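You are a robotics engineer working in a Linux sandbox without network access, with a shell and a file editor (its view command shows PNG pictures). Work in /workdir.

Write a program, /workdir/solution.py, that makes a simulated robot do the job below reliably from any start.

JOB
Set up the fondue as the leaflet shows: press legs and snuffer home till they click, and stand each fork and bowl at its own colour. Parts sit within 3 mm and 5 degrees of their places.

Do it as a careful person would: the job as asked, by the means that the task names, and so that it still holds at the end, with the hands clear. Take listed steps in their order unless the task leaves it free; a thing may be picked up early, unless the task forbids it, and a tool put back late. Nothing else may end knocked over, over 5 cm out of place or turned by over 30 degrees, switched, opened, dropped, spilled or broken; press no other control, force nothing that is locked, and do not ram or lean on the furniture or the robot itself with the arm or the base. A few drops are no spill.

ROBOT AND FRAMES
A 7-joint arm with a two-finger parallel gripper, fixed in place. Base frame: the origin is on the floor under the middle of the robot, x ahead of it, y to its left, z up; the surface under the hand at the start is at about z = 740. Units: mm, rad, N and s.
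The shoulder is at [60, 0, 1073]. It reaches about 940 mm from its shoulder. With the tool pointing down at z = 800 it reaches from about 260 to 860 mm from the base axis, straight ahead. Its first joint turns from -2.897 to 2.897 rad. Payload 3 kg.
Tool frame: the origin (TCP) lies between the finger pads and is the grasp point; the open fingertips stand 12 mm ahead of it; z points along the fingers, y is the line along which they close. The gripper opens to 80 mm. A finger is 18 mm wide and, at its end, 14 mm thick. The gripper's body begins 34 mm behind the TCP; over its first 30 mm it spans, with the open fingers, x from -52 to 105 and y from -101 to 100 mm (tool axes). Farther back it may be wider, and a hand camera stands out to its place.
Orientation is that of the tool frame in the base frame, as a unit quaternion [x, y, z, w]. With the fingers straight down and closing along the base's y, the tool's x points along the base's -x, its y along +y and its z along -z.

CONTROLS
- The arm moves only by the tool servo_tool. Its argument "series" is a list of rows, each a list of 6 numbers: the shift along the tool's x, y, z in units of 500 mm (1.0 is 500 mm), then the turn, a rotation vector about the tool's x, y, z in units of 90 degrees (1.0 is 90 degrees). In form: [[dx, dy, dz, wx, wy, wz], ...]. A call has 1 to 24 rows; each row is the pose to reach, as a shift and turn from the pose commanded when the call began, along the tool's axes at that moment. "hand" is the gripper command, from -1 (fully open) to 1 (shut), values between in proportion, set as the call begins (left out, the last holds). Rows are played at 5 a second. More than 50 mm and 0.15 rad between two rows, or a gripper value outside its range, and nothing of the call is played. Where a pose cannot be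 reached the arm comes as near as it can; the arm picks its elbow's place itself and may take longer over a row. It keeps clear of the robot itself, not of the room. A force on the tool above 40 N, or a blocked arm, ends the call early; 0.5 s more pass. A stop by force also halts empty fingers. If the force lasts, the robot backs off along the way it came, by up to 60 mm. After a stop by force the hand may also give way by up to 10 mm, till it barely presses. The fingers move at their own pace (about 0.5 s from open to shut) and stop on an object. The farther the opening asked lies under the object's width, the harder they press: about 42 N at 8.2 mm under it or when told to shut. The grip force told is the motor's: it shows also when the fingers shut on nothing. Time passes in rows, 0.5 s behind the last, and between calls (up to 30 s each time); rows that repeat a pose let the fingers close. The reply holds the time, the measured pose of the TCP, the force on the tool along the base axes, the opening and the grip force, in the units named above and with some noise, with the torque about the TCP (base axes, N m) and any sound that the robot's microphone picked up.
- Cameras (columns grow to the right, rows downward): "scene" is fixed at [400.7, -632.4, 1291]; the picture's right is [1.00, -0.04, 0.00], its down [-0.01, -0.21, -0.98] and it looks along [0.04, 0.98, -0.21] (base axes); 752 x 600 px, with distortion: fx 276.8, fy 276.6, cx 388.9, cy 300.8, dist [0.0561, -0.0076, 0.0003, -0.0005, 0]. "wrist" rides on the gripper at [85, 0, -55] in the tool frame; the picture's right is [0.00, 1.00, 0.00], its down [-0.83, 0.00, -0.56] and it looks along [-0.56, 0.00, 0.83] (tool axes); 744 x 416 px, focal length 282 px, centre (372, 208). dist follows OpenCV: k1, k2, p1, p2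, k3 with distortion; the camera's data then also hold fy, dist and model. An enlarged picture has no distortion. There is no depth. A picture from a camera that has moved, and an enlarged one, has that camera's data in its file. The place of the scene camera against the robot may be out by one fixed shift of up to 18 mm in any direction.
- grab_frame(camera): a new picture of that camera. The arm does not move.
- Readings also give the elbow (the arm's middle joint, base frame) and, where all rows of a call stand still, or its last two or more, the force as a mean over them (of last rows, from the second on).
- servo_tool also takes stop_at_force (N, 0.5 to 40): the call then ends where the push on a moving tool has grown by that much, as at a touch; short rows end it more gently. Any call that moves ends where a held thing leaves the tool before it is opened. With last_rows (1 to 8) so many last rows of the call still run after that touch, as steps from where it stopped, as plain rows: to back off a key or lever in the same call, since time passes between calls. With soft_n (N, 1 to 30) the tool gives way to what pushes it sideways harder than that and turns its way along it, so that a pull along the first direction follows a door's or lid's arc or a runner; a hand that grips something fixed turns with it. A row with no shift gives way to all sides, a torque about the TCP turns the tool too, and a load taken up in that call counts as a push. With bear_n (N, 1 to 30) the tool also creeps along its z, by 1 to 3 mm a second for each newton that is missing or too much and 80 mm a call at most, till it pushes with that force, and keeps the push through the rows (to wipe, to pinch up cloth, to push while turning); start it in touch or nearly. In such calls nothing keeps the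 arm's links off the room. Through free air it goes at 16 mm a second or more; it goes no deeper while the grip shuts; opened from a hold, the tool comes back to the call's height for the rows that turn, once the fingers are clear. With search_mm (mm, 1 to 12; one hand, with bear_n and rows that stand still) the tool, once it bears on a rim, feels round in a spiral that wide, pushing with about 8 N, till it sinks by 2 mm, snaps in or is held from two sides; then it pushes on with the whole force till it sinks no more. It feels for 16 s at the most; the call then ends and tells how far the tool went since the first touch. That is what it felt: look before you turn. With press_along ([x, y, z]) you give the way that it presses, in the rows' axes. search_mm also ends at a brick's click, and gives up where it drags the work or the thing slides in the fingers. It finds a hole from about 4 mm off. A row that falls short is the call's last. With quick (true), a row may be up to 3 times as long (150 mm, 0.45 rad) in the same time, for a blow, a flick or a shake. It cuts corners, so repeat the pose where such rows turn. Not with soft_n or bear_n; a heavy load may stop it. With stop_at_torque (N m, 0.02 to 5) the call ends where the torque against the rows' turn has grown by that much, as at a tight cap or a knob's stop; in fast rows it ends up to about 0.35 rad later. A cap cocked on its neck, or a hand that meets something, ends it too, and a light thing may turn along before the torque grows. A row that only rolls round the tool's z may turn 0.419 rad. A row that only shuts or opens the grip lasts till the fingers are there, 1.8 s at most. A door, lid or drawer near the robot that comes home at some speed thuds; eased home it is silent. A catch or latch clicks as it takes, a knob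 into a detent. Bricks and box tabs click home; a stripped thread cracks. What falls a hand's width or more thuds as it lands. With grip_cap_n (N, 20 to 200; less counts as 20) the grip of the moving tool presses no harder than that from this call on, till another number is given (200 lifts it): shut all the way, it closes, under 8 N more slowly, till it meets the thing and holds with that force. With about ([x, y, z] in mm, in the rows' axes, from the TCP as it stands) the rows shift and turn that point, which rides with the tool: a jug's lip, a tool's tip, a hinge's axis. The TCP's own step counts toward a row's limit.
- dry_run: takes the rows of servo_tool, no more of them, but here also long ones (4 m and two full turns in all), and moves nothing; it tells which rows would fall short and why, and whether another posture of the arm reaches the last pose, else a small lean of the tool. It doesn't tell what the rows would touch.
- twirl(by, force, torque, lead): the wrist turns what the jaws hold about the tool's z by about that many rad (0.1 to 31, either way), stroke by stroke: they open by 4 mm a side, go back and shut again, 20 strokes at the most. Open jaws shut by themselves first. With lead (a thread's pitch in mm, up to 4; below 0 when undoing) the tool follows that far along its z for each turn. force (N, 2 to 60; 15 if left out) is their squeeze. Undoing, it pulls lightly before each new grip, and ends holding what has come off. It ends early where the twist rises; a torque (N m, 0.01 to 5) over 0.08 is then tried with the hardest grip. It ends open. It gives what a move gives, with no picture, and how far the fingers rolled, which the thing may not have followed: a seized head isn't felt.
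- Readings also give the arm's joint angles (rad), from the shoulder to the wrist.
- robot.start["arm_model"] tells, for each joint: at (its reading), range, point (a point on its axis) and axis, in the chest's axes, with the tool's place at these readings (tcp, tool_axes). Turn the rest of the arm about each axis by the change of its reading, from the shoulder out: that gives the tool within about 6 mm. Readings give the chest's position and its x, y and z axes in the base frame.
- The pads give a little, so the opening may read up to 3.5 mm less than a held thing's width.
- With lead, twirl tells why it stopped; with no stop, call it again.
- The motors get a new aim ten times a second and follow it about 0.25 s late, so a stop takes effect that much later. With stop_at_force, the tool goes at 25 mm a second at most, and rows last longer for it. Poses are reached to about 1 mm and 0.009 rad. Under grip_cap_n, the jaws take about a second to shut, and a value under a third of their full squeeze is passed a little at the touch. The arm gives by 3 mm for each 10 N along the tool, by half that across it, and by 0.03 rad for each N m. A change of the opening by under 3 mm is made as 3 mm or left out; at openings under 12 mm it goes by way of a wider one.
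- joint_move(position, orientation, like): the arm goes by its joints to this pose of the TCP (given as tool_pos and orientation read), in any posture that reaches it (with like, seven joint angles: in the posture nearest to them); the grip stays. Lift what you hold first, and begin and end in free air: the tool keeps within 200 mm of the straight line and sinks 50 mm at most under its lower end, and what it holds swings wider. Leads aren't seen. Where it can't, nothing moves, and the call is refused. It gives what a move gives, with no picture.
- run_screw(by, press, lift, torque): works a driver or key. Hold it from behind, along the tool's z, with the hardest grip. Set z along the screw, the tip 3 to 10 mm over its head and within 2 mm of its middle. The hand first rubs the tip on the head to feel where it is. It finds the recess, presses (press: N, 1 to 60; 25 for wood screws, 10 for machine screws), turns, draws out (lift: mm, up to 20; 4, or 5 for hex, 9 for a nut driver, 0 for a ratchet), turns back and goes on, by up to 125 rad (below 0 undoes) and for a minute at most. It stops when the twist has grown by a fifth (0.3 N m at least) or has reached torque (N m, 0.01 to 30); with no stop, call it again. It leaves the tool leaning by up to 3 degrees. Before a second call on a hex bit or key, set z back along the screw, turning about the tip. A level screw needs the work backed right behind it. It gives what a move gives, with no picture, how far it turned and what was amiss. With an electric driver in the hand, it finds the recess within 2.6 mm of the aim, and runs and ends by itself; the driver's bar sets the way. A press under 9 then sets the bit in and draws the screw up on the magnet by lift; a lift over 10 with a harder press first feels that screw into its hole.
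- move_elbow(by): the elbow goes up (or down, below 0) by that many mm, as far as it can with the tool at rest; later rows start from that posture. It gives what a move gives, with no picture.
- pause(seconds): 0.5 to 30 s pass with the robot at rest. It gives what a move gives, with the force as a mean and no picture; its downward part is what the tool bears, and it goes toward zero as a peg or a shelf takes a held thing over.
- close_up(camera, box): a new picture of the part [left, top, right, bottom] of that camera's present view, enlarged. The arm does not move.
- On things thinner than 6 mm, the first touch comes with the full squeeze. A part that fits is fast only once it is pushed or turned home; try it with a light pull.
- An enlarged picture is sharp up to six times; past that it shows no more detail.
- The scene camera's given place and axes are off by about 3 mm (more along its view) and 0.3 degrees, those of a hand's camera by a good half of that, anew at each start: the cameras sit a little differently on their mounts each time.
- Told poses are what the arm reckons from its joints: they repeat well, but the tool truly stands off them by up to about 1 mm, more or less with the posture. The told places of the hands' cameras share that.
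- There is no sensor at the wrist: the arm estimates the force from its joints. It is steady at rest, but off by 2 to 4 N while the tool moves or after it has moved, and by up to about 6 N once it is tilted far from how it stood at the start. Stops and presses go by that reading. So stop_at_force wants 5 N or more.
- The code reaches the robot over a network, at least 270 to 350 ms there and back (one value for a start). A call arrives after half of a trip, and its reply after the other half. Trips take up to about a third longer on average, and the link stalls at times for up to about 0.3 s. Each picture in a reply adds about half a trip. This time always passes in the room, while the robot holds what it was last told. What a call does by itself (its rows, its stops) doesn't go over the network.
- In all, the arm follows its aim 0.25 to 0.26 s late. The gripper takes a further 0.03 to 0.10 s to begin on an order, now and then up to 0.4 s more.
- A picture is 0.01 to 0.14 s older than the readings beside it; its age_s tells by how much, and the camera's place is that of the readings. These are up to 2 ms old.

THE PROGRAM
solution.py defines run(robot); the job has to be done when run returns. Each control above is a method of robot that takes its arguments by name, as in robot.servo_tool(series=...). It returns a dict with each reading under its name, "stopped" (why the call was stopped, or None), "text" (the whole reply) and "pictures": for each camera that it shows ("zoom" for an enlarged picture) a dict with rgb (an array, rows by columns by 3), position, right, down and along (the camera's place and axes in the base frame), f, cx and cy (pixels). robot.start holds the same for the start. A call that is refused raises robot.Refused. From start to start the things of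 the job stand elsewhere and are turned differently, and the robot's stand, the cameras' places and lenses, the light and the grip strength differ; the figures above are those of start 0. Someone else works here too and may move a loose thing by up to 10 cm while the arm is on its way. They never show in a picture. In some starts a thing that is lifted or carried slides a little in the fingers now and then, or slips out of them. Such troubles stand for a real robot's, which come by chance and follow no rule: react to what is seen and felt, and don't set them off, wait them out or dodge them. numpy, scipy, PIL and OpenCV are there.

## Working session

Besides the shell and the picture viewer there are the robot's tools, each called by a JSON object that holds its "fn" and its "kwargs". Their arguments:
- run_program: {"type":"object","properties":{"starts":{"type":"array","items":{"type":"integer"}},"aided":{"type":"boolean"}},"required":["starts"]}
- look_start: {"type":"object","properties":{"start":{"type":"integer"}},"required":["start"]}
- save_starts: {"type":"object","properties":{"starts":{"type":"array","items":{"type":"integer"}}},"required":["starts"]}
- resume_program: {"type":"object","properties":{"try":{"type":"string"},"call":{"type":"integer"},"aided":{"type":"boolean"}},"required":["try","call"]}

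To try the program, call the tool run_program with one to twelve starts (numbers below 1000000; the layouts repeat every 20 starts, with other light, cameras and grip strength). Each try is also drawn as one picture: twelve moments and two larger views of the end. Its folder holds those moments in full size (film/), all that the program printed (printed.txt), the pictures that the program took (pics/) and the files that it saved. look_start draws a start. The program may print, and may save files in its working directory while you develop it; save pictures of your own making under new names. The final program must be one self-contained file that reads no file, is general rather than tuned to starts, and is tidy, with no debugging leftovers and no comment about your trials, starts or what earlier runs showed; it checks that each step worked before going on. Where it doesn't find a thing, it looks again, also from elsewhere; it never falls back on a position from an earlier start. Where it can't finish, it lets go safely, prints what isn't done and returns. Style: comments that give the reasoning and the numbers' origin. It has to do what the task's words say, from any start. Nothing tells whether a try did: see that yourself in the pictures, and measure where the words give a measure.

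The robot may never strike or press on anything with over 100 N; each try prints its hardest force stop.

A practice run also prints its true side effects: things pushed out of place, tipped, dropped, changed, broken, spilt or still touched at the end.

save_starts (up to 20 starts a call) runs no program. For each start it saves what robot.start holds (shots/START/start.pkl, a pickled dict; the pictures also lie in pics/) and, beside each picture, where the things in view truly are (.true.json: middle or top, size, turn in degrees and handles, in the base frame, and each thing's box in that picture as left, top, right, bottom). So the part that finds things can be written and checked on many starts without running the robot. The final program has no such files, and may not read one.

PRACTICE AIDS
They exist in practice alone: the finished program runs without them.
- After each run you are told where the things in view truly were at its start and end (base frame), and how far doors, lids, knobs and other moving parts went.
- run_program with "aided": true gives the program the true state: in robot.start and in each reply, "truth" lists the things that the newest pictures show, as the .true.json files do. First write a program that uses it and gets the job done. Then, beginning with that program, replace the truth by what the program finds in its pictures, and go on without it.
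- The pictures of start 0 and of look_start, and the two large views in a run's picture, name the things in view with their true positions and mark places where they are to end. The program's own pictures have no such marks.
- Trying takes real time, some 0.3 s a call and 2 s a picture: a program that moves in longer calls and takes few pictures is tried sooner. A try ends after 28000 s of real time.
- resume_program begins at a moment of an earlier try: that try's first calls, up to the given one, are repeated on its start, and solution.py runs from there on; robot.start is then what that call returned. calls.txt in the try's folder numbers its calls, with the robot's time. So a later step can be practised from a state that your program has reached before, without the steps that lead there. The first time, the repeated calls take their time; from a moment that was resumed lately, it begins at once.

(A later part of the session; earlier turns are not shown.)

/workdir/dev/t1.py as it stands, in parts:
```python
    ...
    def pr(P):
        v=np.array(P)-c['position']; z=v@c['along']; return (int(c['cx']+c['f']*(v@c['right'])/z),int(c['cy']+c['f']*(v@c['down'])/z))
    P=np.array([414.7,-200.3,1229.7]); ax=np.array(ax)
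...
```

View /workdir/pics/a.png

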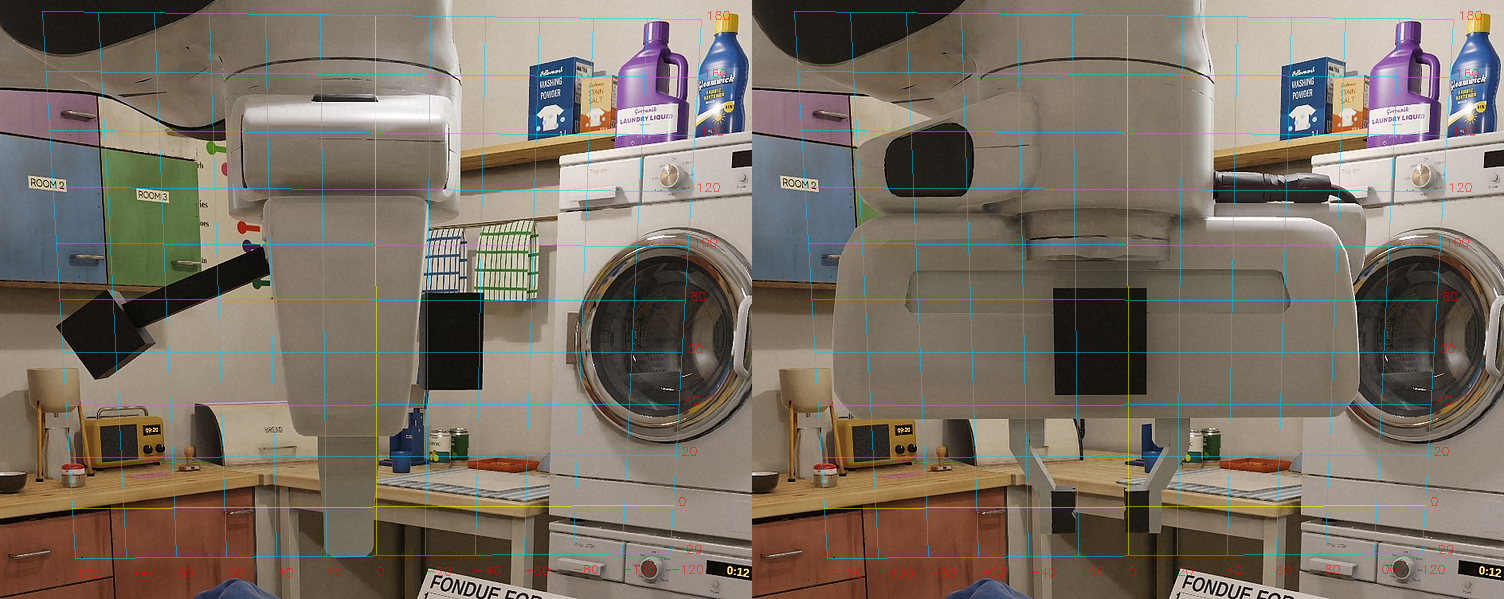

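```bash
cd /workdir
cat > dev/geo.py <<'EOF'
import json,glob,numpy as np,cv2
from scipy.spatial.transform import Rotation as Rot
from scipy.optimize import least_squares
from scipy.ndimage import map_coordinates
def load(f):
    c=json.load(open(f[:-4]+'.json')); c={k:(np.array(v) if isinstance(v,list) else v) for k,v in c.items()}
    c['rgb']=cv2.imread(f)[:,:,::-1].copy(); c['name']=f; return c
def cam(c,cal):
    R=np.c_[c['right'],c['down'],c['along']]; U,_,V=np.linalg.svd(R); R=U@V
    return c['position']+R@cal[:3], R@Rot.from_rotvec(cal[3:6]).as_matrix()
def proj(c,cal,P):
    C,R=cam(c,cal); v=(P-C)@R; f=c['f']*(1+(cal[6] if len(cal)>6 else 0))
    return np.stack([c['cx']-.5+f*v[...,0]/v[...,2],c['cy']-.5+f*v[...,1]/v[...,2]],-1)
def back(c,cal,uv,z):
    C,R=cam(c,cal); d=R@np.array([(uv[0]+.5-c['cx'])/c['f'],(uv[1]+.5-c['cy'])/c['f'],1]); return C+d*(z-C[2])/d[2]
def tri(obs,cal):
    A=np.zeros((3,3));b=np.zeros(3)
    for c,uv in obs:
        C,R=cam(c,cal); d=R@np.array([(uv[0]+.5-c['cx'])/c['f'],(uv[1]+.5-c['cy'])/c['f'],1]); d/=np.linalg.norm(d)
        M=np.eye(3)-np.outer(d,d);A+=M;b+=M@C
    return np.linalg.solve(A,b)
def circ(x,y,z,r,n=48):
    a=np.arange(n)*2*np.pi/n
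    return np.c_[x+r*np.cos(a),y+r*np.sin(a),np.full(n,z)],np.c_[-np.sin(a),np.cos(a),0*a]
def edges(c,uv,nr,rng):
    if 'f32' not in c: c['f32']=cv2.GaussianBlur(c['rgb'].astype(np.float32),(0,0),0.8)
    s=np.arange(-rng-1,rng+1.01,0.5); q=(uv[:,None]+s[None,:,None]*nr[:,None]).astype(np.float32)
    pr=cv2.remap(c['f32'],q[...,0],q[...,1],cv2.INTER_LINEAR,borderMode=cv2.BORDER_REPLICATE)
    g=np.linalg.norm(pr[:,2:]-pr[:,:-2],axis=2); s=s[1:-1]
    pk=(g[:,1:-1]>=g[:,:-2])&(g[:,1:-1]>g[:,2:])
    sc=np.sqrt(g[:,1:-1])*np.exp(-0.5*(s[1:-1]/(0.7*rng))**2)*pk
    k=sc.argmax(1)+1;i=np.arange(len(uv))
    a,b,d=g[i,k-1],g[i,k],g[i,k+1]
    off=s[k]+0.5*0.5*(a-d)/np.minimum(a-2*b+d,-1e-6)
    h,w=c['rgb'].shape[:2]
    ok=(sc.max(1)>0)&(b>4)&(uv[:,0]>3)&(uv[:,0]<w-4)&(uv[:,1]>3)&(uv[:,1]<h-4)
    return uv+off[:,None]*nr,ok
def fit(views,model,x0,prior,ranges=(2.0,1.2,0.8,0.6),verbose=True):
    """model(x)->cal, list of (P,T); ranges in mm"""
    keys=list(x0); x=np.array([x0[k] for k in keys],float); xi=x.copy(); sig=np.array([prior.get(k,5.) for k in keys])
    for rng in ranges:
        cal,P,T=model(dict(zip(keys,x))); obs=[]
        for c in views:
            uv=proj(c,cal,P); t=proj(c,cal,P+0.1*T)-uv; t/=np.linalg.norm(t,axis=1)[:,None]+1e-9; nr=np.c_[t[:,1],-t[:,0]]
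            dist=np.median((P-c['position'])@c['along']); e,ok=edges(c,uv,nr,max(1.5,rng*c['f']/dist)); obs.append((c,e[ok],nr[ok],ok))
        def res(x):
            cal,P,T=model(dict(zip(keys,x)))
            return np.concatenate([((proj(c,cal,P[ok])-e)*n).sum(1) for c,e,n,ok in obs]+[(x-xi)/sig])
        r=least_squares(res,x,loss='cauchy',f_scale=0.5,x_scale=sig); x=r.x
        if verbose: print('rng',rng,'n',len(r.fun),'med',np.median(np.abs(r.fun)).round(3))
    return dict(zip(keys,x))
def draw(c,cal,P,col=(255,0,255)):
    im=c.get('ov',c['rgb'][:,:,::-1].copy())
    for u in proj(c,cal,P):
        if np.all(np.abs(u)<5000): cv2.circle(im,(int(u[0]*16),int(u[1]*16)),12,col,-1,cv2.LINE_AA,4)
    c['ov']=im; return im
def sheet(ims,out,cols=2,rot=True):
    ims=[i[::-1,::-1] if rot else i for i in ims]
    while len(ims)%cols: ims.append(ims[0]*0)
    cv2.imwrite(out,np.vstack([np.hstack(ims[i:i+cols]) for i in range(0,len(ims),cols)]))
EOF
cat > dev/m1.py <<'EOF'
import sys; sys.path.insert(0,'dev')
from geo import *
D='runs/005_start9/pics/'
V={int(f.split('/')[-1][:3]):load(f) for f in glob.glob(D+'*.png') if 'scene' not in f}
cal=np.zeros(6)
un=lambda u,v:(743-u,415-v)
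B=lambda P: np.array([-(P[1]-50),P[0]-510,P[2]]).round(1)
# sockets
for a,b in (((991-744,77),(964-744,899-832)),((1241-744,77),(1268-744,899-832)),((991-744,327),(927-744,1153-832)),((1241-744,327),(1305-744,1153-832))):
    print('socket',B(tri([(V[3],un(*a)),(V[9],un(*b))],cal)))
for a,b in (((105,622-416),(75,1389-1248)),((278,553-416),(270,1351-1248)),((464,553-416),(468,1351-1248)),((637,622-416),(662,1388-1248))):
    print('tube',B(tri([(V[4],un(*a)),(V[10],un(*b))],cal)))
print('tube foot',B(tri([(V[4],un(297,672-416)),(V[10],un(283,1574-1248))],cal)))
print('yellow ring near',B(tri([(V[5],un(1115-744,559-416)),(V[11],un(1115-744,1371-1248))],cal)))
print('centre ring',B(tri([(V[3],un(1116-744,115)),(V[9],un(1116-744,935-832))],cal)),B(tri([(V[3],un(1116-744,291)),(V[9],un(1116-744,1116-832))],cal)))
for u,v,z in ((1115-744,692-416,762),(826-744,585-416,762),(1404-744,585-416,762),(979-744,692-416,762),(989-744,692-416,762)):
    print(B(back(V[5],cal,un(u,v),z)))
EOF
python3 dev/m1.py
```

```text
socket [-43.3  45.3 768. ]
socket [ 44.4  45.3 767.8]
socket [-43.2 -42.5 768.6]
socket [ 44.3 -42.4 768.2]
tube [-63.8 100.1 814.7]
tube [-22.  116.5 815. ]
tube [ 22.9 116.5 815. ]
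tube [ 64.4  99.8 815. ]
tube foot [-21.6 108.2 760.7]
yellow ring near [ 4.000e-01 -7.360e+01  7.661e+02]
centre ring [6.000e-01 3.210e+01 7.662e+02] [ 5.000e-01 -3.010e+01  7.658e+02]
[ 4.000e-01 -1.064e+02  7.620e+02]
[-68.6 -80.9 762. ]
[ 69.2 -80.7 762. ]
[ -32.  -106.4  762. ]
[ -29.7 -106.4  762. ]
```

```bash
cd /workdir; cat > dev/m2.py <<'EOF'
import sys; sys.path.insert(0,'dev')
from geo import *
D='runs/005_start9/pics/'
V={int(f.split('/')[-1][:3]):load(f) for f in glob.glob(D+'*.png') if 'scene' not in f}
def Rz(a):
    c,s=np.cos(a),np.sin(a); return np.array([[c,-s,0],[s,c,0],[0,0,1.]])
def model(p):
    cs=[]
    for a in (45,135,225,315):
        x,y=p['rs']*np.cos(np.radians(a)),p['rs']*np.sin(np.radians(a))
        cs+= [circ(x,y,p['zs'],p['so'],32),circ(x,y,p['zs'],p['si'],16)]
    for k in range(6):
        a=np.radians(90+(k-2.5)*p['da']); x,y=p['rt']*np.cos(a),p['rt']*np.sin(a)
        cs+= [circ(x,y,p['zt'],p['to'],24),circ(x,y,p['zt'],p['ti'],16)]
    cs+=[circ(0,0,p['zc'],p['co'],64),circ(0,0,p['zc'],p['ci'],64)]
    for k in range(3):
        a=np.radians(270+(k-1)*p['db']); x,y=p['rb']*np.cos(a),p['rb']*np.sin(a)
        cs+=[circ(x,y,p['zb'],p['bo'],64),circ(x,y,p['zb'],p['bi'],64)]
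    P=np.vstack([c[0] for c in cs]);T=np.vstack([c[1] for c in cs]); R=Rz(np.radians(p['yaw']))
    return np.array([p[k] for k in ('cx','cy','cz','rx','ry','rz','df')]),P@R.T+[p['x'],p['y'],0],T@R.T
x0=dict(cx=0,cy=0,cz=0,rx=0,ry=0,rz=0,df=0,x=511,y=49.5,yaw=-90,rs=62,zs=768,so=11,si=4.7,da=22,rt=118,zt=815,to=8,ti=5.5,zc=765.5,co=32,ci=30,db=40,rb=106,zb=765.5,bo=32,bi=30)
prior=dict(cx=1.5,cy=1.5,cz=1.5,rx=.003,ry=.003,rz=.003,df=.002,zt=0.01)
views=[V[k] for k in (2,3,4,5,8,9,10,11,13,33,26,38)]
p=fit(views,model,x0,prior)
print({k:round(v,4 if k in('rx','ry','rz','df') else 2) for k,v in p.items()})
cal,P,T=model(p); np.save('dev/cal005.npy',cal)
sheet([draw(V[k],cal,P) for k in (3,9,10,11)],'pics/a.png')
EOF
python3 dev/m2.py
```

```text
rng 2.0 n 6413 med 0.322
rng 1.2 n 6373 med 0.301
rng 0.8 n 6367 med 0.298
rng 0.6 n 6354 med 0.299
{'cx': np.float64(-10.42), 'cy': np.float64(-0.61), 'cz': np.float64(-0.77), 'rx': np.float64(0.0005), 'ry': np.float64(0.0011), 'rz': np.float64(0.0002), 'df': np.float64(-0.0001), 'x': np.float64(510.39), 'y': np.float64(39.49), 'yaw': np.float64(-90.01), 'rs': np.float64(62.07), 'zs': np.float64(768.86), 'so': np.float64(11.12), 'si': np.float64(4.65), 'da': np.float64(22.0), 'rt': np.float64(118.03), 'zt': np.float64(815.0), 'to': np.float64(8.51), 'ti': np.float64(6.01), 'zc': np.float64(765.82), 'co': np.float64(32.16), 'ci': np.float64(30.25), 'db': np.float64(39.99), 'rb': np.float64(106.09), 'zb': np.float64(765.77), 'bo': np.float64(32.07), 'bi': np.float64(30.39)}
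```

View /workdir/pics/a.png

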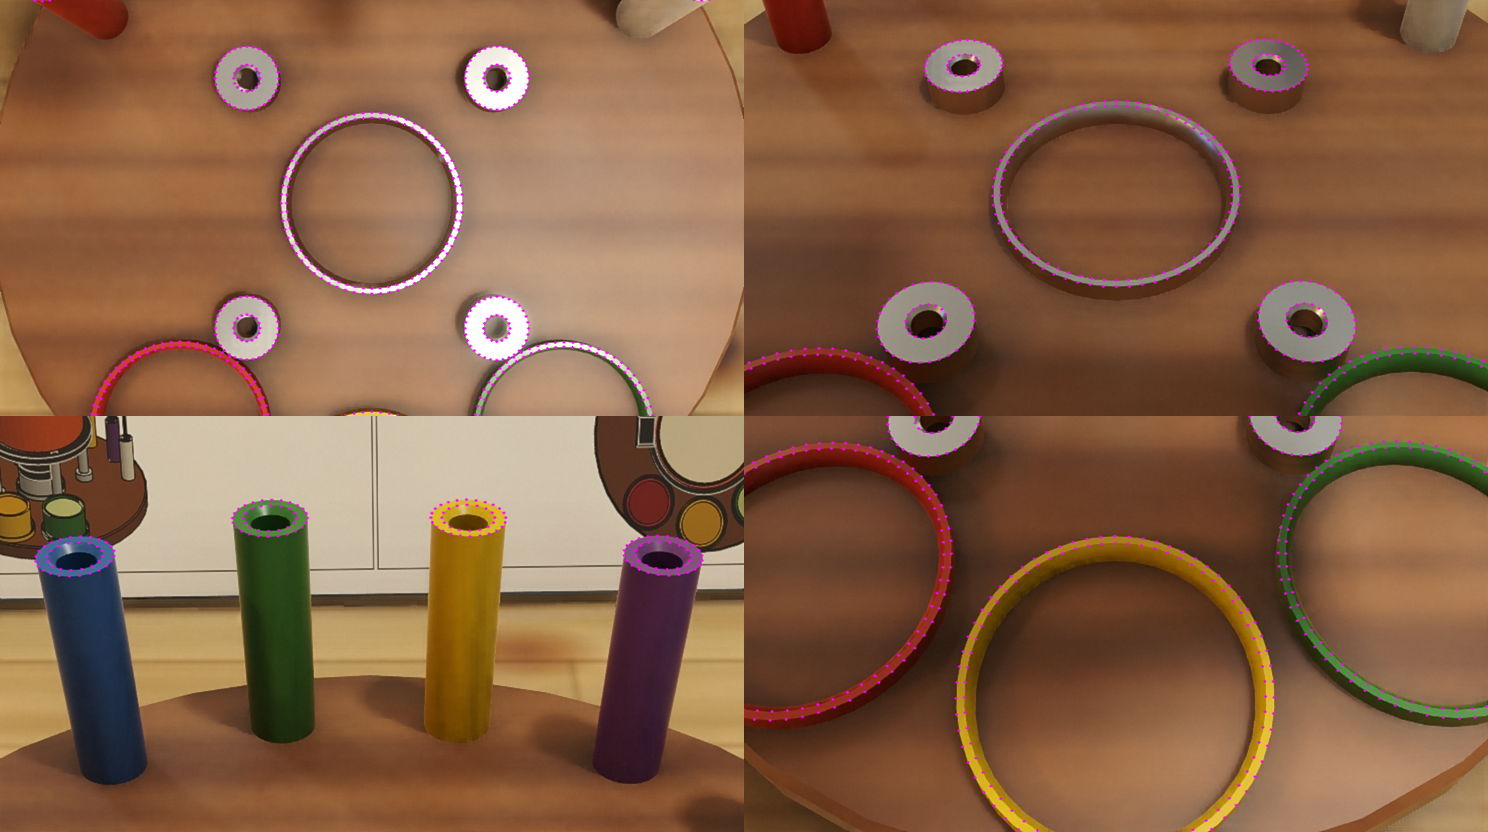

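```bash
cd /workdir
python3 - <<'EOF'
import re
s=open('dev/geo.py').read()
s=s.replace("r=least_squares(res,x,loss='cauchy',f_scale=0.5,x_scale=sig); x=r.x","""
        for it in range(4):
            r0=res(x); w=1/np.sqrt(1+(r0/0.5)**2); w[-len(x):]=5
            r=least_squares(lambda x:res(x)*w,x,x_scale=sig,max_nfev=3); x=r.x
        r.fun=res(x)""")
open('dev/geo.py','w').write(s)
EOF
cat > dev/m3.py <<'EOF'
import sys; sys.path.insert(0,'dev')
from geo import *
D='runs/005_start9/pics/'
V={int(f.split('/')[-1][:3]):load(f) for f in glob.glob(D+'*.png') if 'scene' not in f}
cal=np.array([0,-0.61,-0.77,0.0005,0.0011,0.0002])
k=1488/1484
def un(u,v,col=0,row=0): return (743-(u*k-744*col),415-(v*k-416*row))
B=lambda P: np.array([-(P[1]-50),P[0]-510,P[2]]).round(1)
print('blue',B(tri([(V[18],un(378,1158,0,2)),(V[22],un(371,1385,0,3))],cal)))
print('knob',B(tri([(V[18],un(370,917,0,2)),(V[23],un(1114,1376,1,3))],cal)))
print('cap',B(tri([(V[18],un(355,915,0,2)),(V[23],un(1115,1450,1,3))],cal)))
print('leg pin',B(tri([(V[17],un(1061,668,1,1)),(V[24],un(274,1757,0,4))],cal)))
print('leg shoulder',B(tri([(V[17],un(1053,677,1,1)),(V[24],un(276,1793,0,4))],cal)))
print('cup',B(tri([(V[17],un(1003,728,1,1)),(V[24],un(287,1974,0,4))],cal)))
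print('handle corner top',B(tri([(V[17],un(932,641,1,1)),(V[28],un(1422,2238,1,5))],cal)),B(tri([(V[17],un(932,523,1,1)),(V[28],un(1406,2193,1,5))],cal)))
for a,b in (((1002,97),(226,2162)),((1218,97),(515,2162)),((1002,314),(173,2402)),((1219,314),(565,2403))):
    print('hole',B(tri([(V[15],un(*a,1,0)),(V[27],un(*b,0,5))],cal)))
print('fork tip',B(back(V[35],cal,un(670,477,0,1),764)),'tines w',B(back(V[35],cal,un(654,560,0,1),764)),B(back(V[35],cal,un(680,560,0,1),764)),'shaft',B(back(V[35],cal,un(657,650,0,1),764)),B(back(V[35],cal,un(673,650,0,1),764)),'end',B(back(V[35],cal,un(667,590,0,1),764)))
print('handle',B(back(V[34],cal,un(1398,63,1,0),764)),B(back(V[34],cal,un(1392,360,1,0),764)),'rack',B(back(V[34],cal,un(1361,285,1,0),764)),B(back(V[34],cal,un(1361,320,1,0),764)),B(back(V[34],cal,un(1354,320,1,0),764)))
print('rack top',B(tri([(V[34],un(1243,318,1,0)),(V[40],un(1314,1131,1,2))],cal)))
print('tray rim',B(tri([(V[13],un(370,350,0,0)),(V[26],un(1330,2012,1,4))],cal)), B(back(V[33],cal,un(400,367,0,0),754)),B(back(V[33],cal,un(400,50,0,0),754)),B(back(V[33],cal,un(243,300,0,0),754)),B(back(V[33],cal,un(515,300,0,0),754)))
print('stove tray',B(back(V[13],cal,un(244,300,0,0),754)),B(back(V[13],cal,un(508,300,0,0),754)),B(back(V[13],cal,un(420,42,0,0),754)),B(back(V[13],cal,un(420,351,0,0),754)), 'table',B(back(V[13],cal,un(632,379,0,0),740)))
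def run(name,views,circs,x0):
    def model(p):
        cs=[circ(p['x']+dx,p['y']+dy,p[z],p[r],48) for dx,dy,z,r in circs]
        return cal,np.vstack([c[0] for c in cs]),np.vstack([c[1] for c in cs])
    p=fit([V[v] for v in views],model,x0,{},ranges=(1.5,1,0.6,0.4),verbose=False)
    print(name,{k:round(float(v),2) for k,v in p.items()})
    for v in views: draw(V[v],cal,model(p)[1])
run('burner',(18,22,26,13,20),[(0,0,'z1','r1'),(0,0,'z2','r2'),(0,0,'z3','r3')],dict(x=375.4,y=-345.3,z1=779,r1=19.3,z2=779,r2=21.7,z3=770,r3=28))
run('snuffer',(18,23,26,13,20),[(0,0,'z1','r1'),(0,0,'z3','r3')],dict(x=465.4,y=-345.3,z1=771,r1=7,z3=757,r3=28))
run('ring',(15,27,26,13,20),[(0,0,'z1','r1'),(0,0,'z2','r2')]+[(a*43.84,b*43.84,'z3','r3') for a in(-1,1) for b in(-1,1)],dict(x=410.4,y=-203.3,z1=761,r1=73,z2=761,r2=52,z3=761,r3=4))
run('pot',(16,28,26,13,20,8,2),[(0,0,'z1','r1'),(0,0,'z2','r2')],dict(x=578.4,y=-210.3,z1=819,r1=65,z2=819,r2=62))
run('bowl',(36,33,38,45,2),[(0,0,'z1','r1'),(0,0,'z2','r2')],dict(x=470.4,y=262,z1=780,r1=28,z2=780,r2=25))
sheet([V[k]['ov'] for k in (22,23,27,28)],'pics/a.png')
EOF
python3 dev/m3.py
```

```text
blue [ 395.5 -135.2  778.5]
knob [395.3 -44.8 770.6]
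cap [395.  -44.7 754.6]
leg pin [373.1  40.3 827.8]
leg shoulder [373.4  40.5 819.1]
cup [373.6  40.1 769.2]
handle corner top [345.2  53.9 806.6] [345.7  83.1 809.3]
hole [209.2 -55.6 760.6]
hole [296.9 -55.8 760.9]
hole [ 209.1 -143.6  760.8]
hole [ 296.9 -143.8  760.8]
fork tip [-269.8   67.5  764. ] tines w [-274.1   45.3  764. ] [-267.2   45.3  764. ] shaft [-273.3   21.3  764. ] [-269.    21.3  764. ] end [-270.6   37.3  764. ]
handle [-273.4  -63.   764. ] [-275.  -142.4  764. ] rack [-283.3 -122.4  764. ] [-283.3 -131.7  764. ] [-285.2 -131.7  764. ]
rack top [-315.4 -131.2  763.8]
tray rim [ 321.3 -190.4  791.1] [-288.7 -204.8  754. ] [-288.8  129.9  754. ] [-454.5 -134.1  754. ] [-167.3 -134.   754. ]
stove tray [ 161.6 -132.6  754. ] [ 449.6 -133.2  754. ] [354.2 148.  754. ] [ 353.6 -188.7  754. ] table [ 597.7 -228.3  740. ]
burner {'x': 375.21, 'y': -345.32, 'z1': 778.98, 'r1': 19.96, 'z2': 778.73, 'r2': 22.49, 'z3': 769.77, 'r3': 27.99}
snuffer {'x': 465.27, 'y': -345.39, 'z1': 770.73, 'r1': 7.0, 'z3': 755.7, 'r3': 27.95}
ring {'x': 410.3, 'y': -203.15, 'z1': 760.67, 'r1': 73.06, 'z2': 760.8, 'r2': 52.46, 'z3': 760.81, 'r3': 4.1}
pot {'x': 578.24, 'y': -210.23, 'z1': 818.95, 'r1': 66.01, 'z2': 818.89, 'r2': 62.65}
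bowl {'x': 470.89, 'y': 261.81, 'z1': 779.93, 'r1': 28.02, 'z2': 779.75, 'r2': 24.84}
```

View /workdir/pics/a.png

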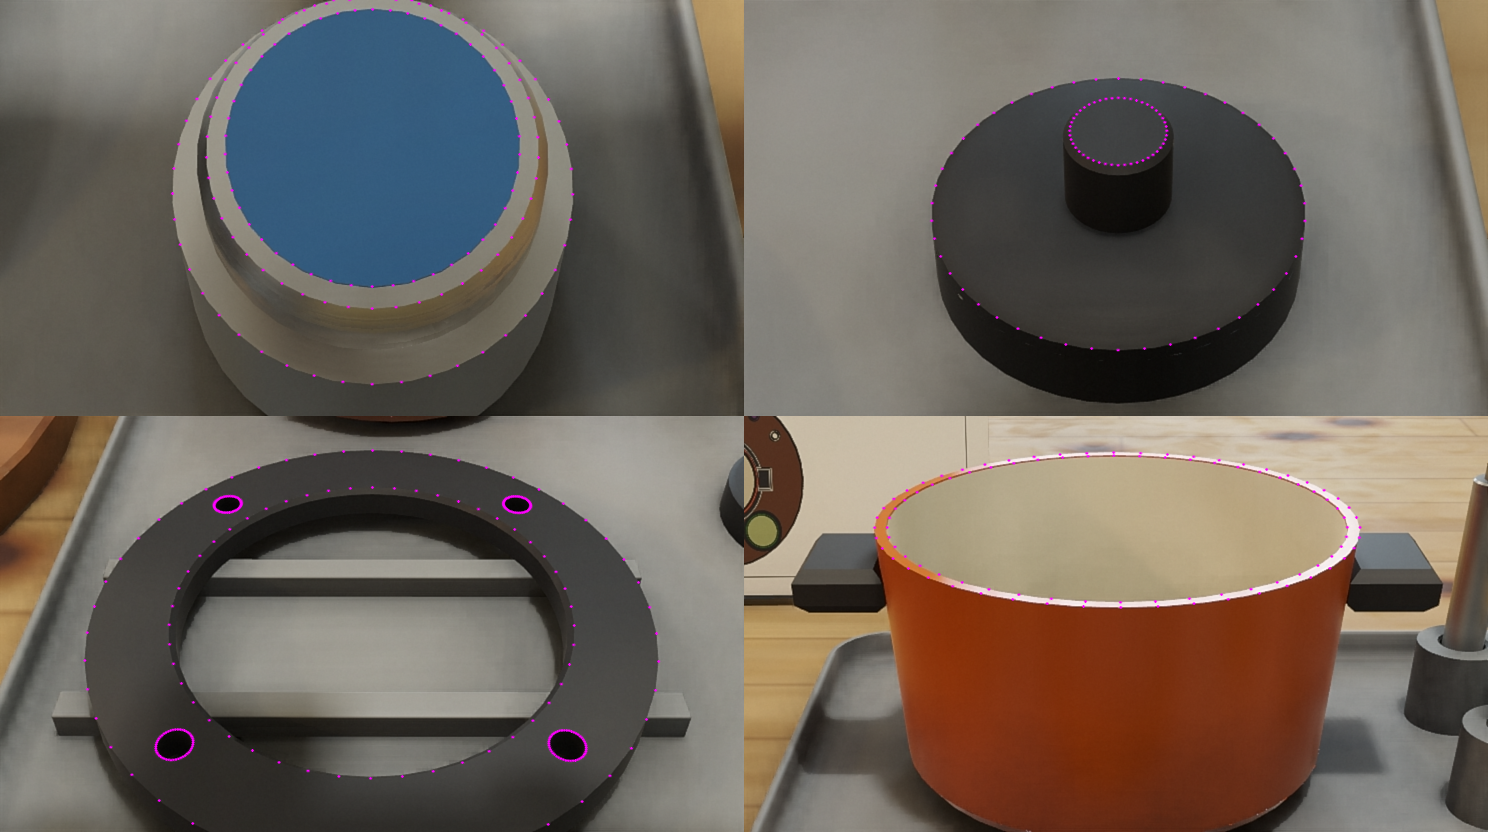

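```bash
cd /workdir
cat > dev/kin.py <<'EOF'
import numpy as np,pickle,json
from scipy.spatial.transform import Rotation as Rot
def Rz(a):
    c,s=np.cos(a),np.sin(a); return np.array([[c,-s,0],[s,c,0],[0,0,1.]])
def rot(v):
    import cv2
    return cv2.Rodrigues(np.asarray(v,float))[0]
def rotvec(R):
    import cv2
    return cv2.Rodrigues(R)[0].ravel()
class Kin:
    def __init__(s,st):
        m=st['arm_model']; A=np.array(st['chest axes']).T; o=np.array(st['chest position'])
        s.at=np.array(m['at']); s.lo,s.hi=np.array(m['range']).T
        s.pt=np.array(m['point'])@A.T+o; s.ax=np.array(m['axis'])@A.T; s.ax/=np.linalg.norm(s.ax,axis=1)[:,None]
        s.tcp=A@m['tcp']+o; U,_,V=np.linalg.svd(A@np.array(m['tool_axes']).T); s.R0=U@V
    def fk(s,q):
        R=np.eye(3);t=np.zeros(3);P=[];X=[]
        for i in range(7):
            P.append(R@s.pt[i]+t);X.append(R@s.ax[i]); Q=rot(s.ax[i]*(q[i]-s.at[i]))
            t=t+R@(s.pt[i]-Q@s.pt[i]);R=R@Q
        p=R@s.tcp+t;P=np.array(P);X=np.array(X)
        return p,R@s.R0,np.vstack([np.cross(X,p-P).T/300,X.T]),P
    def ik(s,p,R,q,it=120,pull=1.0):
        q=np.array(q,float)
        for k in range(it):
            a,A,J,P=s.fk(q); e=np.r_[(p-a)/300,rotvec(R@A.T)]
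            g=0.01/(q-s.lo+.1)**2-0.01/(s.hi-q+.1)**2; g[2]-=0.05*q[2]; g[4]-=0.02*q[4]
            Ji=J.T@np.linalg.inv(J@J.T+1e-4*np.eye(6))
            n=(np.eye(7)-Ji@J)@g*pull*(k<it-10); n*=min(1,0.08/(np.abs(n).max()+1e-9))
            d=Ji@e; d*=min(1,0.3/(np.abs(d).max()+1e-9))
            q=np.clip(q+d+n,s.lo,s.hi)
        a,A,J,P=s.fk(q)
        return q,np.linalg.norm(np.r_[(p-a),300*rotvec(R@A.T)]),P
    def margin(s,q): return np.minimum(q-s.lo,s.hi-q).min()
def tool(az,tilt,cam_top=False):
    """fingers lean from straight down by tilt towards azimuth az; camera on the lower/near side unless cam_top"""
    h=np.array([np.cos(az),np.sin(az),0]); z=h*np.sin(tilt)-np.array([0,0,np.cos(tilt)])
    x=-(h*np.cos(tilt)+np.array([0,0,np.sin(tilt)]))
    if cam_top: x=-x
    return np.c_[x,np.cross(z,x),z]
def layout(s):
    st=pickle.load(open(f'/workdir/shots/{s}/start.pkl','rb')); th={}
    for c in ['scene','wrist']:
        for t in json.load(open(f'/workdir/shots/{s}/pics/000_{c}.true.json'))['things']: th[(t['name'],tuple(t['centre']))]=t
    b=[t for t in th.values() if t['name']=='fondue board'][0]
    return st,np.array(b['centre'][:2]+[0]),np.radians(b['yaw']),list(th.values())
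EOF
cat > dev/k1.py <<'EOF'
import sys; sys.path.insert(0,'dev')
from kin import *
d=np.radians
for s in (13,0,18,9,19,8,3,6,10,4):
    st,o,yaw,th=layout(s); K=Kin(st); W=lambda x,y,z:o+Rz(yaw)@[x,y,z]
    print('== start',s,o,np.degrees(yaw))
    def t(name,p,az,tilt,top=False,j7=0,show=True):
        R=tool(yaw+d(az),d(tilt),top); a=np.arctan2(p[1],p[0]-60)
        q,e,P=K.ik(p,R,[a,0,0,2.2,0,0.9,j7]); w=P[4]-[60,0,0]
        if show: print('  %-14s e%5.1f m%5.2f'%(name,e,K.margin(q)),q.round(2),'wrist r %d z %d'%(np.hypot(w[0],w[1]),w[2]))
    t('leg far 0',W(417,84,806),90,0)
    t('leg far 15',W(417,84,806),0,15)
    t('yellow 25',W(0,-110,788),105,25)
    t('red 25',W(-70,-84,788),50,25)
    t('green 25',W(70,-84,788),145,25)
    t('redbowl pick',W(-214,-135,772),90,25)
EOF
python3 dev/k1.py
```

```text
== start 13 [453.  50.   0.] -91.0
  leg far 0      e  0.0 m 1.01 [-0.65  0.56 -0.01  2.03  0.01  0.55 -0.66] wrist r 508 z 1013
  leg far 15     e  0.0 m 0.88 [-0.36  0.56 -0.28  2.13 -0.22  0.33  1.19] wrist r 480 z 997
  yellow 25      e 61.9 m 0.00 [ 0.05  0.43  0.09  3.04 -0.02 -0.58 -0.11] wrist r 163 z 936
  red 25         e168.9 m 0.00 [-0.59  0.29  0.92  2.78 -1.7   0.59  2.08] wrist r 287 z 1008
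  green 25       e  0.0 m 0.20 [-0.01  0.14 -0.02  2.83  1.79  0.37 -2.74] wrist r 271 z 1009
  redbowl pick   e  0.0 m 0.10 [-0.87  1.52  1.23  2.79 -2.28  1.58  1.98] wrist r 276 z 974
== start 0 [382. 315.   0.] -46.0
  leg far 0      e  0.0 m 0.98 [ 0.11  0.74  0.    1.68 -0.    0.71 -0.66] wrist r 588 z 1012
  leg far 15     e  0.0 m 0.94 [ 0.32  0.72 -0.2   1.81 -0.18  0.48  1.13] wrist r 558 z 996
  yellow 25      e 36.1 m 0.00 [ 0.31  0.42  0.33  3.02 -0.08 -0.58 -0.37] wrist r 175 z 941
  red 25         e  0.0 m 0.05 [-0.71  1.6   1.29  2.8  -2.24  1.69  2.02] wrist r 279 z 991
  green 25       e  0.0 m 0.36 [ 0.53  0.23  0.06  2.68  1.47  0.38 -2.57] wrist r 320 z 1006
  redbowl pick   e  0.0 m 0.19 [-0.25  1.29  1.22  2.76 -2.24  1.29  1.88] wrist r 285 z 970
== start 18 [396. 396.   0.] -45.0
  leg far 0      e  0.0 m 0.89 [ 0.23  0.83  0.    1.52 -0.    0.79 -0.55] wrist r 620 z 1013
  leg far 15     e  0.0 m 0.86 [ 0.43  0.8  -0.2   1.64 -0.16  0.59  1.22] wrist r 595 z 998
  yellow 25      e  0.0 m 0.04 [ 0.64  0.42  0.18  2.84 -0.06 -0.53 -0.19] wrist r 243 z 939
  red 25         e  0.0 m 0.39 [ 2.09  0.59 -0.8   2.64  0.29 -0.05  1.03] wrist r 317 z 956
  green 25       e  0.0 m 0.51 [ 0.62  0.32  0.12  2.53  1.42  0.33 -2.39] wrist r 367 z 1002
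  redbowl pick   e  0.0 m 0.27 [ 2.02  0.56 -0.43  2.63  0.39 -0.3   0.51] wrist r 310 z 927
== start 9 [510.  50.   0.] -90.0
  leg far 0      e  0.0 m 1.05 [-0.59  0.67 -0.01  1.82  0.01  0.65 -0.61] wrist r 560 z 1012
  leg far 15     e  0.0 m 0.88 [-0.34  0.66 -0.25  1.93 -0.18  0.44  1.2 ] wrist r 533 z 997
  yellow 25      e 46.1 m 0.00 [-0.08  0.4   0.16  3.01 -0.03 -0.58 -0.17] wrist r 175 z 940
  red 25         e135.6 m 0.00 [ 0.01  0.26  0.28  2.65 -1.61  0.43  2.08] wrist r 330 z 1006
  green 25       e  0.0 m 0.34 [-0.05  0.22  0.02  2.69  1.63  0.36 -2.58] wrist r 316 z 1007
  redbowl pick   e  0.0 m 0.15 [-0.86  1.37  1.25  2.68 -2.2   1.38  1.93] wrist r 313 z 972
== start 19 [566.  99.   0.] -89.0
  leg far 0      e  0.0 m 0.98 [-0.48  0.74 -0.01  1.69  0.01  0.71 -0.51] wrist r 587 z 1013
  leg far 15     e  0.0 m 0.80 [-0.24  0.73 -0.24  1.79 -0.16  0.54  1.27] wrist r 565 z 999
  yellow 25      e  0.0 m 0.03 [ 0.17  0.41  0.05  2.84 -0.01 -0.55 -0.05] wrist r 240 z 938
  red 25         e  0.0 m 0.43 [ 1.47  0.61 -0.83  2.61  0.28  0.03  1.15] wrist r 330 z 960
  green 25       e  0.0 m 0.49 [ 0.04  0.31  0.06  2.55  1.58  0.31 -2.42] wrist r 361 z 1003
  redbowl pick   e  0.0 m 0.37 [ 1.46  0.6  -0.56  2.57  0.28 -0.21  0.72] wrist r 333 z 931
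== start 8 [502. 361.   0.] -45.0
  leg far 0      e  1.7 m 0.29 [ 0.16  1.44  0.    0.39 -0.    1.31 -0.63] wrist r 716 z 1013
  leg far 15     e  0.0 m 0.59 [ 0.26  1.13 -0.12  1.01 -0.15  0.86  1.09] wrist r 689 z 995
  yellow 25      e  0.0 m 0.22 [ 0.17  0.48  0.35  2.68 -0.23 -0.36 -0.37] wrist r 301 z 940
  red 25         e  0.0 m 0.43 [ 1.66  0.57 -0.66  2.58  0.21 -0.14  0.82] wrist r 338 z 950
  green 25       e  0.0 m 0.68 [ 0.27  0.44  0.23  2.35  0.97  0.39 -2.19] wrist r 418 z 997
  redbowl pick   e  0.0 m 0.16 [ 1.5   0.52 -0.23  2.66  0.26 -0.42  0.28] wrist r 299 z 923
== start 3 [467. 325.   0.] -45.0
  leg far 0      e  0.0 m 0.68 [ 0.12  1.04  0.    1.13 -0.    0.97 -0.67] wrist r 678 z 1012
  leg far 15     e  0.0 m 0.77 [ 0.25  0.96 -0.14  1.34 -0.15  0.7   1.07] wrist r 647 z 995
  yellow 25      e  0.0 m 0.50 [ 1.02  0.33 -0.26  2.53  2.19  0.23 -2.42] wrist r 365 z 1003
  red 25         e  0.0 m 0.14 [-0.69  1.35  1.3   2.62 -2.12  1.38  1.94] wrist r 336 z 988
  green 25       e  0.0 m 0.56 [ 0.31  0.35  0.17  2.48  1.12  0.4  -2.35] wrist r 382 z 1001
  redbowl pick   e  0.0 m 0.08 [ 1.64  0.5  -0.3   2.79  0.22 -0.5   0.4 ] wrist r 252 z 925
== start 6 [467. 467.   0.] -45.0
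  leg far 0      e  0.0 m 0.50 [ 0.29  1.22  0.    0.79 -0.    1.13 -0.49] wrist r 707 z 1012
  leg far 15     e  0.0 m 0.62 [ 0.42  1.11 -0.14  1.06 -0.15  0.88  1.24] wrist r 684 z 998
  yellow 25      e  0.0 m 0.26 [ 0.64  0.5   0.18  2.55 -0.08 -0.32 -0.18] wrist r 343 z 939
  red 25         e  0.0 m 0.65 [ 1.76  0.64 -0.68  2.35 -0.12  0.07  1.26] wrist r 412 z 964
  green 25       e  0.0 m 0.75 [ 0.41  0.5   0.32  2.29  0.97  0.28 -1.99] wrist r 437 z 990
  redbowl pick   e  0.0 m 0.40 [ 1.8   0.64 -0.43  2.39  0.18 -0.18  0.53] wrist r 389 z 927
== start 10 [387. 532.   0.] -45.0
  leg far 0      e  0.0 m 0.78 [ 0.41  0.95  0.    1.3  -0.    0.89 -0.37] wrist r 654 z 1012
  leg far 15     e  0.0 m 0.71 [ 0.6   0.92 -0.2   1.41 -0.14  0.75  1.37] wrist r 637 z 1001
  yellow 25      e  0.0 m 0.26 [ 1.08  0.5   0.    2.52  0.06 -0.32 -0.02] wrist r 350 z 938
  red 25         e  0.0 m 0.61 [ 1.9   0.66 -0.65  2.24 -0.17  0.23  1.47] wrist r 446 z 971
  green 25       e  0.0 m 0.70 [ 0.49  0.52  0.47  2.32  1.04  0.12 -1.89] wrist r 425 z 987
  redbowl pick   e  0.0 m 0.56 [ 2.    0.71 -0.51  2.22 -0.09 -0.01  0.95] wrist r 443 z 937
== start 4 [431. 502.   0.] -45.0
  leg far 0      e  0.0 m 0.65 [ 0.35  1.07  0.    1.07 -0.    1.   -0.43] wrist r 684 z 1013
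  leg far 15     e  0.0 m 0.71 [ 0.51  1.02 -0.17  1.23 -0.14  0.82  1.3 ] wrist r 664 z 999
  yellow 25      e  0.0 m 0.25 [ 0.85  0.5   0.1   2.53 -0.01 -0.32 -0.11] wrist r 348 z 938
  red 25         e  0.0 m 0.70 [ 1.83  0.65 -0.66  2.29 -0.16  0.15  1.37] wrist r 430 z 968
  green 25       e  0.0 m 0.74 [ 0.48  0.5   0.37  2.3   1.02  0.21 -1.95] wrist r 433 z 989
  redbowl pick   e  0.0 m 0.48 [ 1.92  0.68 -0.49  2.3   0.05 -0.1   0.73] wrist r 417 z 932
```

```bash
cd /workdir; cat >> dev/kin.py <<'EOF'

def skew(a): return np.array([[0,-a[2],a[1]],[a[2],0,-a[0]],[-a[1],a[0],0]])
class BKin(Kin):
    def bfk(s,q):
        n=len(q);R=np.tile(np.eye(3),(n,1,1));t=np.zeros((n,3));P=np.empty((n,7,3));X=np.empty((n,7,3))
        for i in range(7):
            P[:,i]=R@s.pt[i]+t;X[:,i]=R@s.ax[i];K=skew(s.ax[i]);a=(q[:,i]-s.at[i])[:,None,None]
            R=R@(np.eye(3)+np.sin(a)*K+(1-np.cos(a))*(K@K)); t=P[:,i]-R@s.pt[i]
        return R@s.tcp+t,R@s.R0,P,X
    def bik(s,p,R,q,it=60):
        q=q.copy()
        for k in range(it):
            a,A,P,X=s.bfk(q); e=np.c_[(p-a)/300,Rot.from_matrix(R@A.transpose(0,2,1)).as_rotvec()]
            J=np.concatenate([np.cross(X,a[:,None]-P)/300,X],2).transpose(0,2,1)
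            g=0.01/(q-s.lo+.1)**2-0.01/(s.hi-q+.1)**2; g[:,1]-=0.02*q[:,1];g[:,2]-=0.02*q[:,2]
            Ji=J.transpose(0,2,1)@np.linalg.inv(J@J.transpose(0,2,1)+1e-4*np.eye(6))
            n=g-(Ji@(J@g[...,None]))[...,0]; n*=np.minimum(1,0.08/(np.abs(n).max(1)+1e-9))[:,None]*(k<it-4)
            d=(Ji@e[...,None])[...,0]; d*=np.minimum(1,0.4/(np.abs(d).max(1)+1e-9))[:,None]
            q=np.clip(q+d+n,s.lo,s.hi)
        a,A,P,X=s.bfk(q)
        return q,np.linalg.norm(np.c_[p-a,300*Rot.from_matrix(R@A.transpose(0,2,1)).as_rotvec()],axis=1),P
    def seeds(s,p,n=60):
        r=np.random.default_rng(0); q=np.c_[np.arctan2(p[1],p[0]-60)+r.uniform(-1.2,1.2,n),r.uniform(-.3,1,n),r.uniform(-1,1,n),r.uniform(1.5,2.8,n),r.uniform(-2.5,2.5,n),r.uniform(0,1.6,n),r.uniform(-3.3,1.8,n)]
        return np.clip(q,s.lo,s.hi)
    def sols(s,p,R):
        q,e,P=s.bik(p,R,s.seeds(p),90); ok=e<0.5; q,P=q[ok],P[ok]; m=np.minimum(q-s.lo,s.hi-q).min(1); out=[]
        for i in np.argsort(-m):
            if all(np.abs(q[i]-o[1]).max()>0.8 for o in out): out.append((m[i],q[i],P[i]))
        return out
EOF
cat > dev/k2.py <<'EOF'
import sys; sys.path.insert(0,'dev')
from kin import *
d=np.radians
for s in (13,0,4):
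    st,o,yaw,th=layout(s); K=BKin(st); W=lambda x,y,z:o+Rz(yaw)@[x,y,z]
    print('== start',s,o,np.degrees(yaw))
    def t(name,p,az,tilt,top=False):
        R=tool(yaw+d(az),d(tilt),top); print(' ',name,az,tilt)
        for m,q,P in K.sols(p,R)[:2]:
            w=P[4]-[60,0,0]; print('     m%5.2f'%m,q.round(2),'wrist r %d z %d elbow z %d'%(np.hypot(w[0],w[1]),w[2],P[3][2]))
    t('yellow',W(0,-110,788),110,22)
    t('yellow',W(0,-110,788),70,22)
    t('red',W(-70,-84,788),40,22)
    t('green',W(70,-84,788),145,22)
    t('fork pick white',W(-270,-100,764),90,20)
    t('fork pick red',W(-430,-100,764),90,20)
    for az in (20,160): t('fork place',W(22,116,936),az,70,True)
EOF
python3 dev/k2.py
```

```text
== start 13 [453.  50.   0.] -91.0
  yellow 110 22
     m 0.20 [ 1.29  0.25 -0.88  2.83  2.6   0.27 -2.46] wrist r 270 z 1005 elbow z 1366
     m 0.15 [-1.51  0.62  1.13  2.89 -2.43  0.41  1.56] wrist r 244 z 979 elbow z 1309
  yellow 70 22
     m 0.25 [ 0.76  0.18 -0.59  2.79 -2.5   0.16 -3.24] wrist r 286 z 1012 elbow z 1370
     m 0.24 [ 1.76  0.59 -0.98  2.8   2.46  0.18 -1.19] wrist r 269 z 967 elbow z 1309
  red 40 22
     m 0.26 [-1.01 -0.91  2.07  2.77  1.46  0.44  0.59] wrist r 272 z 952 elbow z 1234
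     m 0.24 [ 1.53  0.71 -1.06  2.46 -2.42 -0.34 -2.33] wrist r 389 z 1002 elbow z 1286
  green 145 22
     m 0.35 [-1.27  0.51  0.63  2.69 -2.11 -0.1   0.47] wrist r 300 z 950 elbow z 1315
     m 0.25 [ 1.59 -0.6  -2.32  2.79 -1.8   0.05  0.06] wrist r 265 z 947 elbow z 1301
  fork pick white 90 20
     m 0.53 [ 1.72  0.62 -0.53  2.5   1.29 -0.04  0.02] wrist r 353 z 928 elbow z 1287
     m 0.40 [-1.54 -0.55  2.42  2.64 -0.45 -0.13  1.47] wrist r 320 z 955 elbow z 1309
  fork pick red 90 20
     m 0.81 [ 1.83  0.79 -0.67  2.19  0.51  0.23  0.86] wrist r 452 z 938 elbow z 1249
     m 0.61 [ 1.49  0.65 -0.44  2.2  -0.3   0.2   1.46] wrist r 452 z 955 elbow z 1279
  fork place 20 70
     m 0.74 [-0.1   0.32  0.52  2.29 -1.41  1.44 -0.57] wrist r 442 z 1076 elbow z 1350
     m 0.73 [ 0.67  0.28 -0.29  2.3  -1.28  1.25 -0.6 ] wrist r 440 z 1074 elbow z 1353
  fork place 160 70
     m 0.66 [ 0.04  0.24 -0.33  2.37  1.5   1.29  0.57] wrist r 419 z 1076 elbow z 1361
     m 0.66 [-0.78  0.25  0.51  2.38  1.39  1.12  0.59] wrist r 418 z 1075 elbow z 1360
== start 0 [382. 315.   0.] -46.0
  yellow 110 22
     m 0.36 [ 1.11  0.23 -0.21  2.68  2.43  0.19 -2.61] wrist r 321 z 1008 elbow z 1362
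     m 0.32 [-0.69  0.63  0.99  2.72 -2.31  0.27  1.33] wrist r 299 z 971 elbow z 1302
  yellow 70 22
     m 0.37 [ 2.08  0.53 -0.9   2.67  2.45  0.17 -1.55] wrist r 316 z 979 elbow z 1320
     m 0.29 [-0.75 -0.76  2.08  2.75  2.22  0.38 -1.11] wrist r 285 z 965 elbow z 1274
  red 40 22
     m 0.36 [-0.53 -0.94  2.09  2.68  1.55  0.41  0.28] wrist r 303 z 948 elbow z 1227
     m 0.31 [ 2.25  0.58 -0.8   2.73  1.14  0.02  0.5 ] wrist r 286 z 950 elbow z 1305
  green 145 22
     m 0.36 [ 0.99  0.25 -0.36  2.68  1.49  0.43 -2.52] wrist r 321 z 1006 elbow z 1360
     m 0.35 [ 0.16  0.25  0.45  2.69  1.35  0.24 -2.46] wrist r 316 z 1005 elbow z 1360
  fork pick white 90 20
     m 0.57 [-0.28 -1.03  2.13  2.46  1.8   0.48 -0.38] wrist r 366 z 930 elbow z 1197
     m 0.45 [ 2.1   0.6  -0.33  2.37  1.81 -0.12 -0.76] wrist r 399 z 936 elbow z 1290
  fork pick red 90 20
     m 0.69 [ 2.12  0.63 -0.44  2.26 -0.36  0.12  1.37] wrist r 435 z 952 elbow z 1284
     m 0.63 [-0.31 -1.1   2.17  2.15  1.33  0.5   0.19] wrist r 460 z 928 elbow z 1176
  fork place 20 70
     m 0.86 [ 0.58  0.4   0.49  2.17 -1.54  1.39 -0.64] wrist r 475 z 1073 elbow z 1336
     m 0.85 [ 1.63  0.43 -0.64  2.19 -1.27  1.03 -0.69] wrist r 471 z 1070 elbow z 1332
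  fork place 160 70
     m 0.90 [ 0.64  0.39 -0.22  2.13  1.42  1.35  0.65] wrist r 485 z 1072 elbow z 1334
     m 0.88 [-0.26  0.49  0.74  2.16  1.14  1.03  0.73] wrist r 480 z 1068 elbow z 1322
== start 4 [431. 502.   0.] -45.0
  yellow 110 22
     m 0.68 [ 1.39  0.51 -0.26  2.28  1.74  0.11 -1.67] wrist r 438 z 983 elbow z 1309
     m 0.64 [ 0.29  0.59  0.46  2.27 -1.74  0.07  1.23] wrist r 437 z 968 elbow z 1294
  yellow 70 22
     m 0.67 [-0.85 -1.06  2.08  2.31  1.69  0.51 -0.45] wrist r 419 z 950 elbow z 1192
     m 0.54 [ 1.7   0.61 -0.48  2.35  1.19 -0.03 -0.3 ] wrist r 407 z 948 elbow z 1290
  red 40 22
     m 0.80 [ 1.99  0.75 -0.76  2.23  0.37  0.3   1.12] wrist r 446 z 965 elbow z 1264
     m 0.70 [-0.9  -0.99  2.16  2.17  0.96  0.48  0.73] wrist r 461 z 955 elbow z 1206
  green 145 22
     m 0.78 [ 1.12  0.5  -0.26  2.26  1.27  0.43 -2.03] wrist r 446 z 994 elbow z 1312
     m 0.71 [-0.15  0.74  0.76  2.33 -0.74  0.17 -0.58] wrist r 415 z 952 elbow z 1267
  fork pick white 90 20
     m 0.78 [ 1.46  0.7  -0.1   2.   -0.7   0.2   1.28] wrist r 506 z 949 elbow z 1260
     m 0.74 [ 1.98  0.81 -0.49  2.02  0.53  0.17  0.36] wrist r 496 z 930 elbow z 1237
  fork pick red 90 20
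     m 0.80 [ 1.62  0.93 -0.04  1.54 -0.49  0.48  1.24] wrist r 607 z 948 elbow z 1196
     m 0.38 [-0.75 -1.35  2.14  1.48  1.11  0.72  0.37] wrist r 614 z 930 elbow z 1100
  fork place 20 70
     m 0.90 [ 1.13  0.83 -0.01  1.41 -1.29  1.34 -0.94] wrist r 642 z 1055 elbow z 1226
     m 0.49 [-1.29 -1.24  2.02  1.48 -0.26  0.9  -1.34] wrist r 627 z 1025 elbow z 1142
  fork place 160 70
     m 1.00 [0.66 0.73 0.01 1.58 1.45 1.17 0.9 ] wrist r 612 z 1058 elbow z 1253
```

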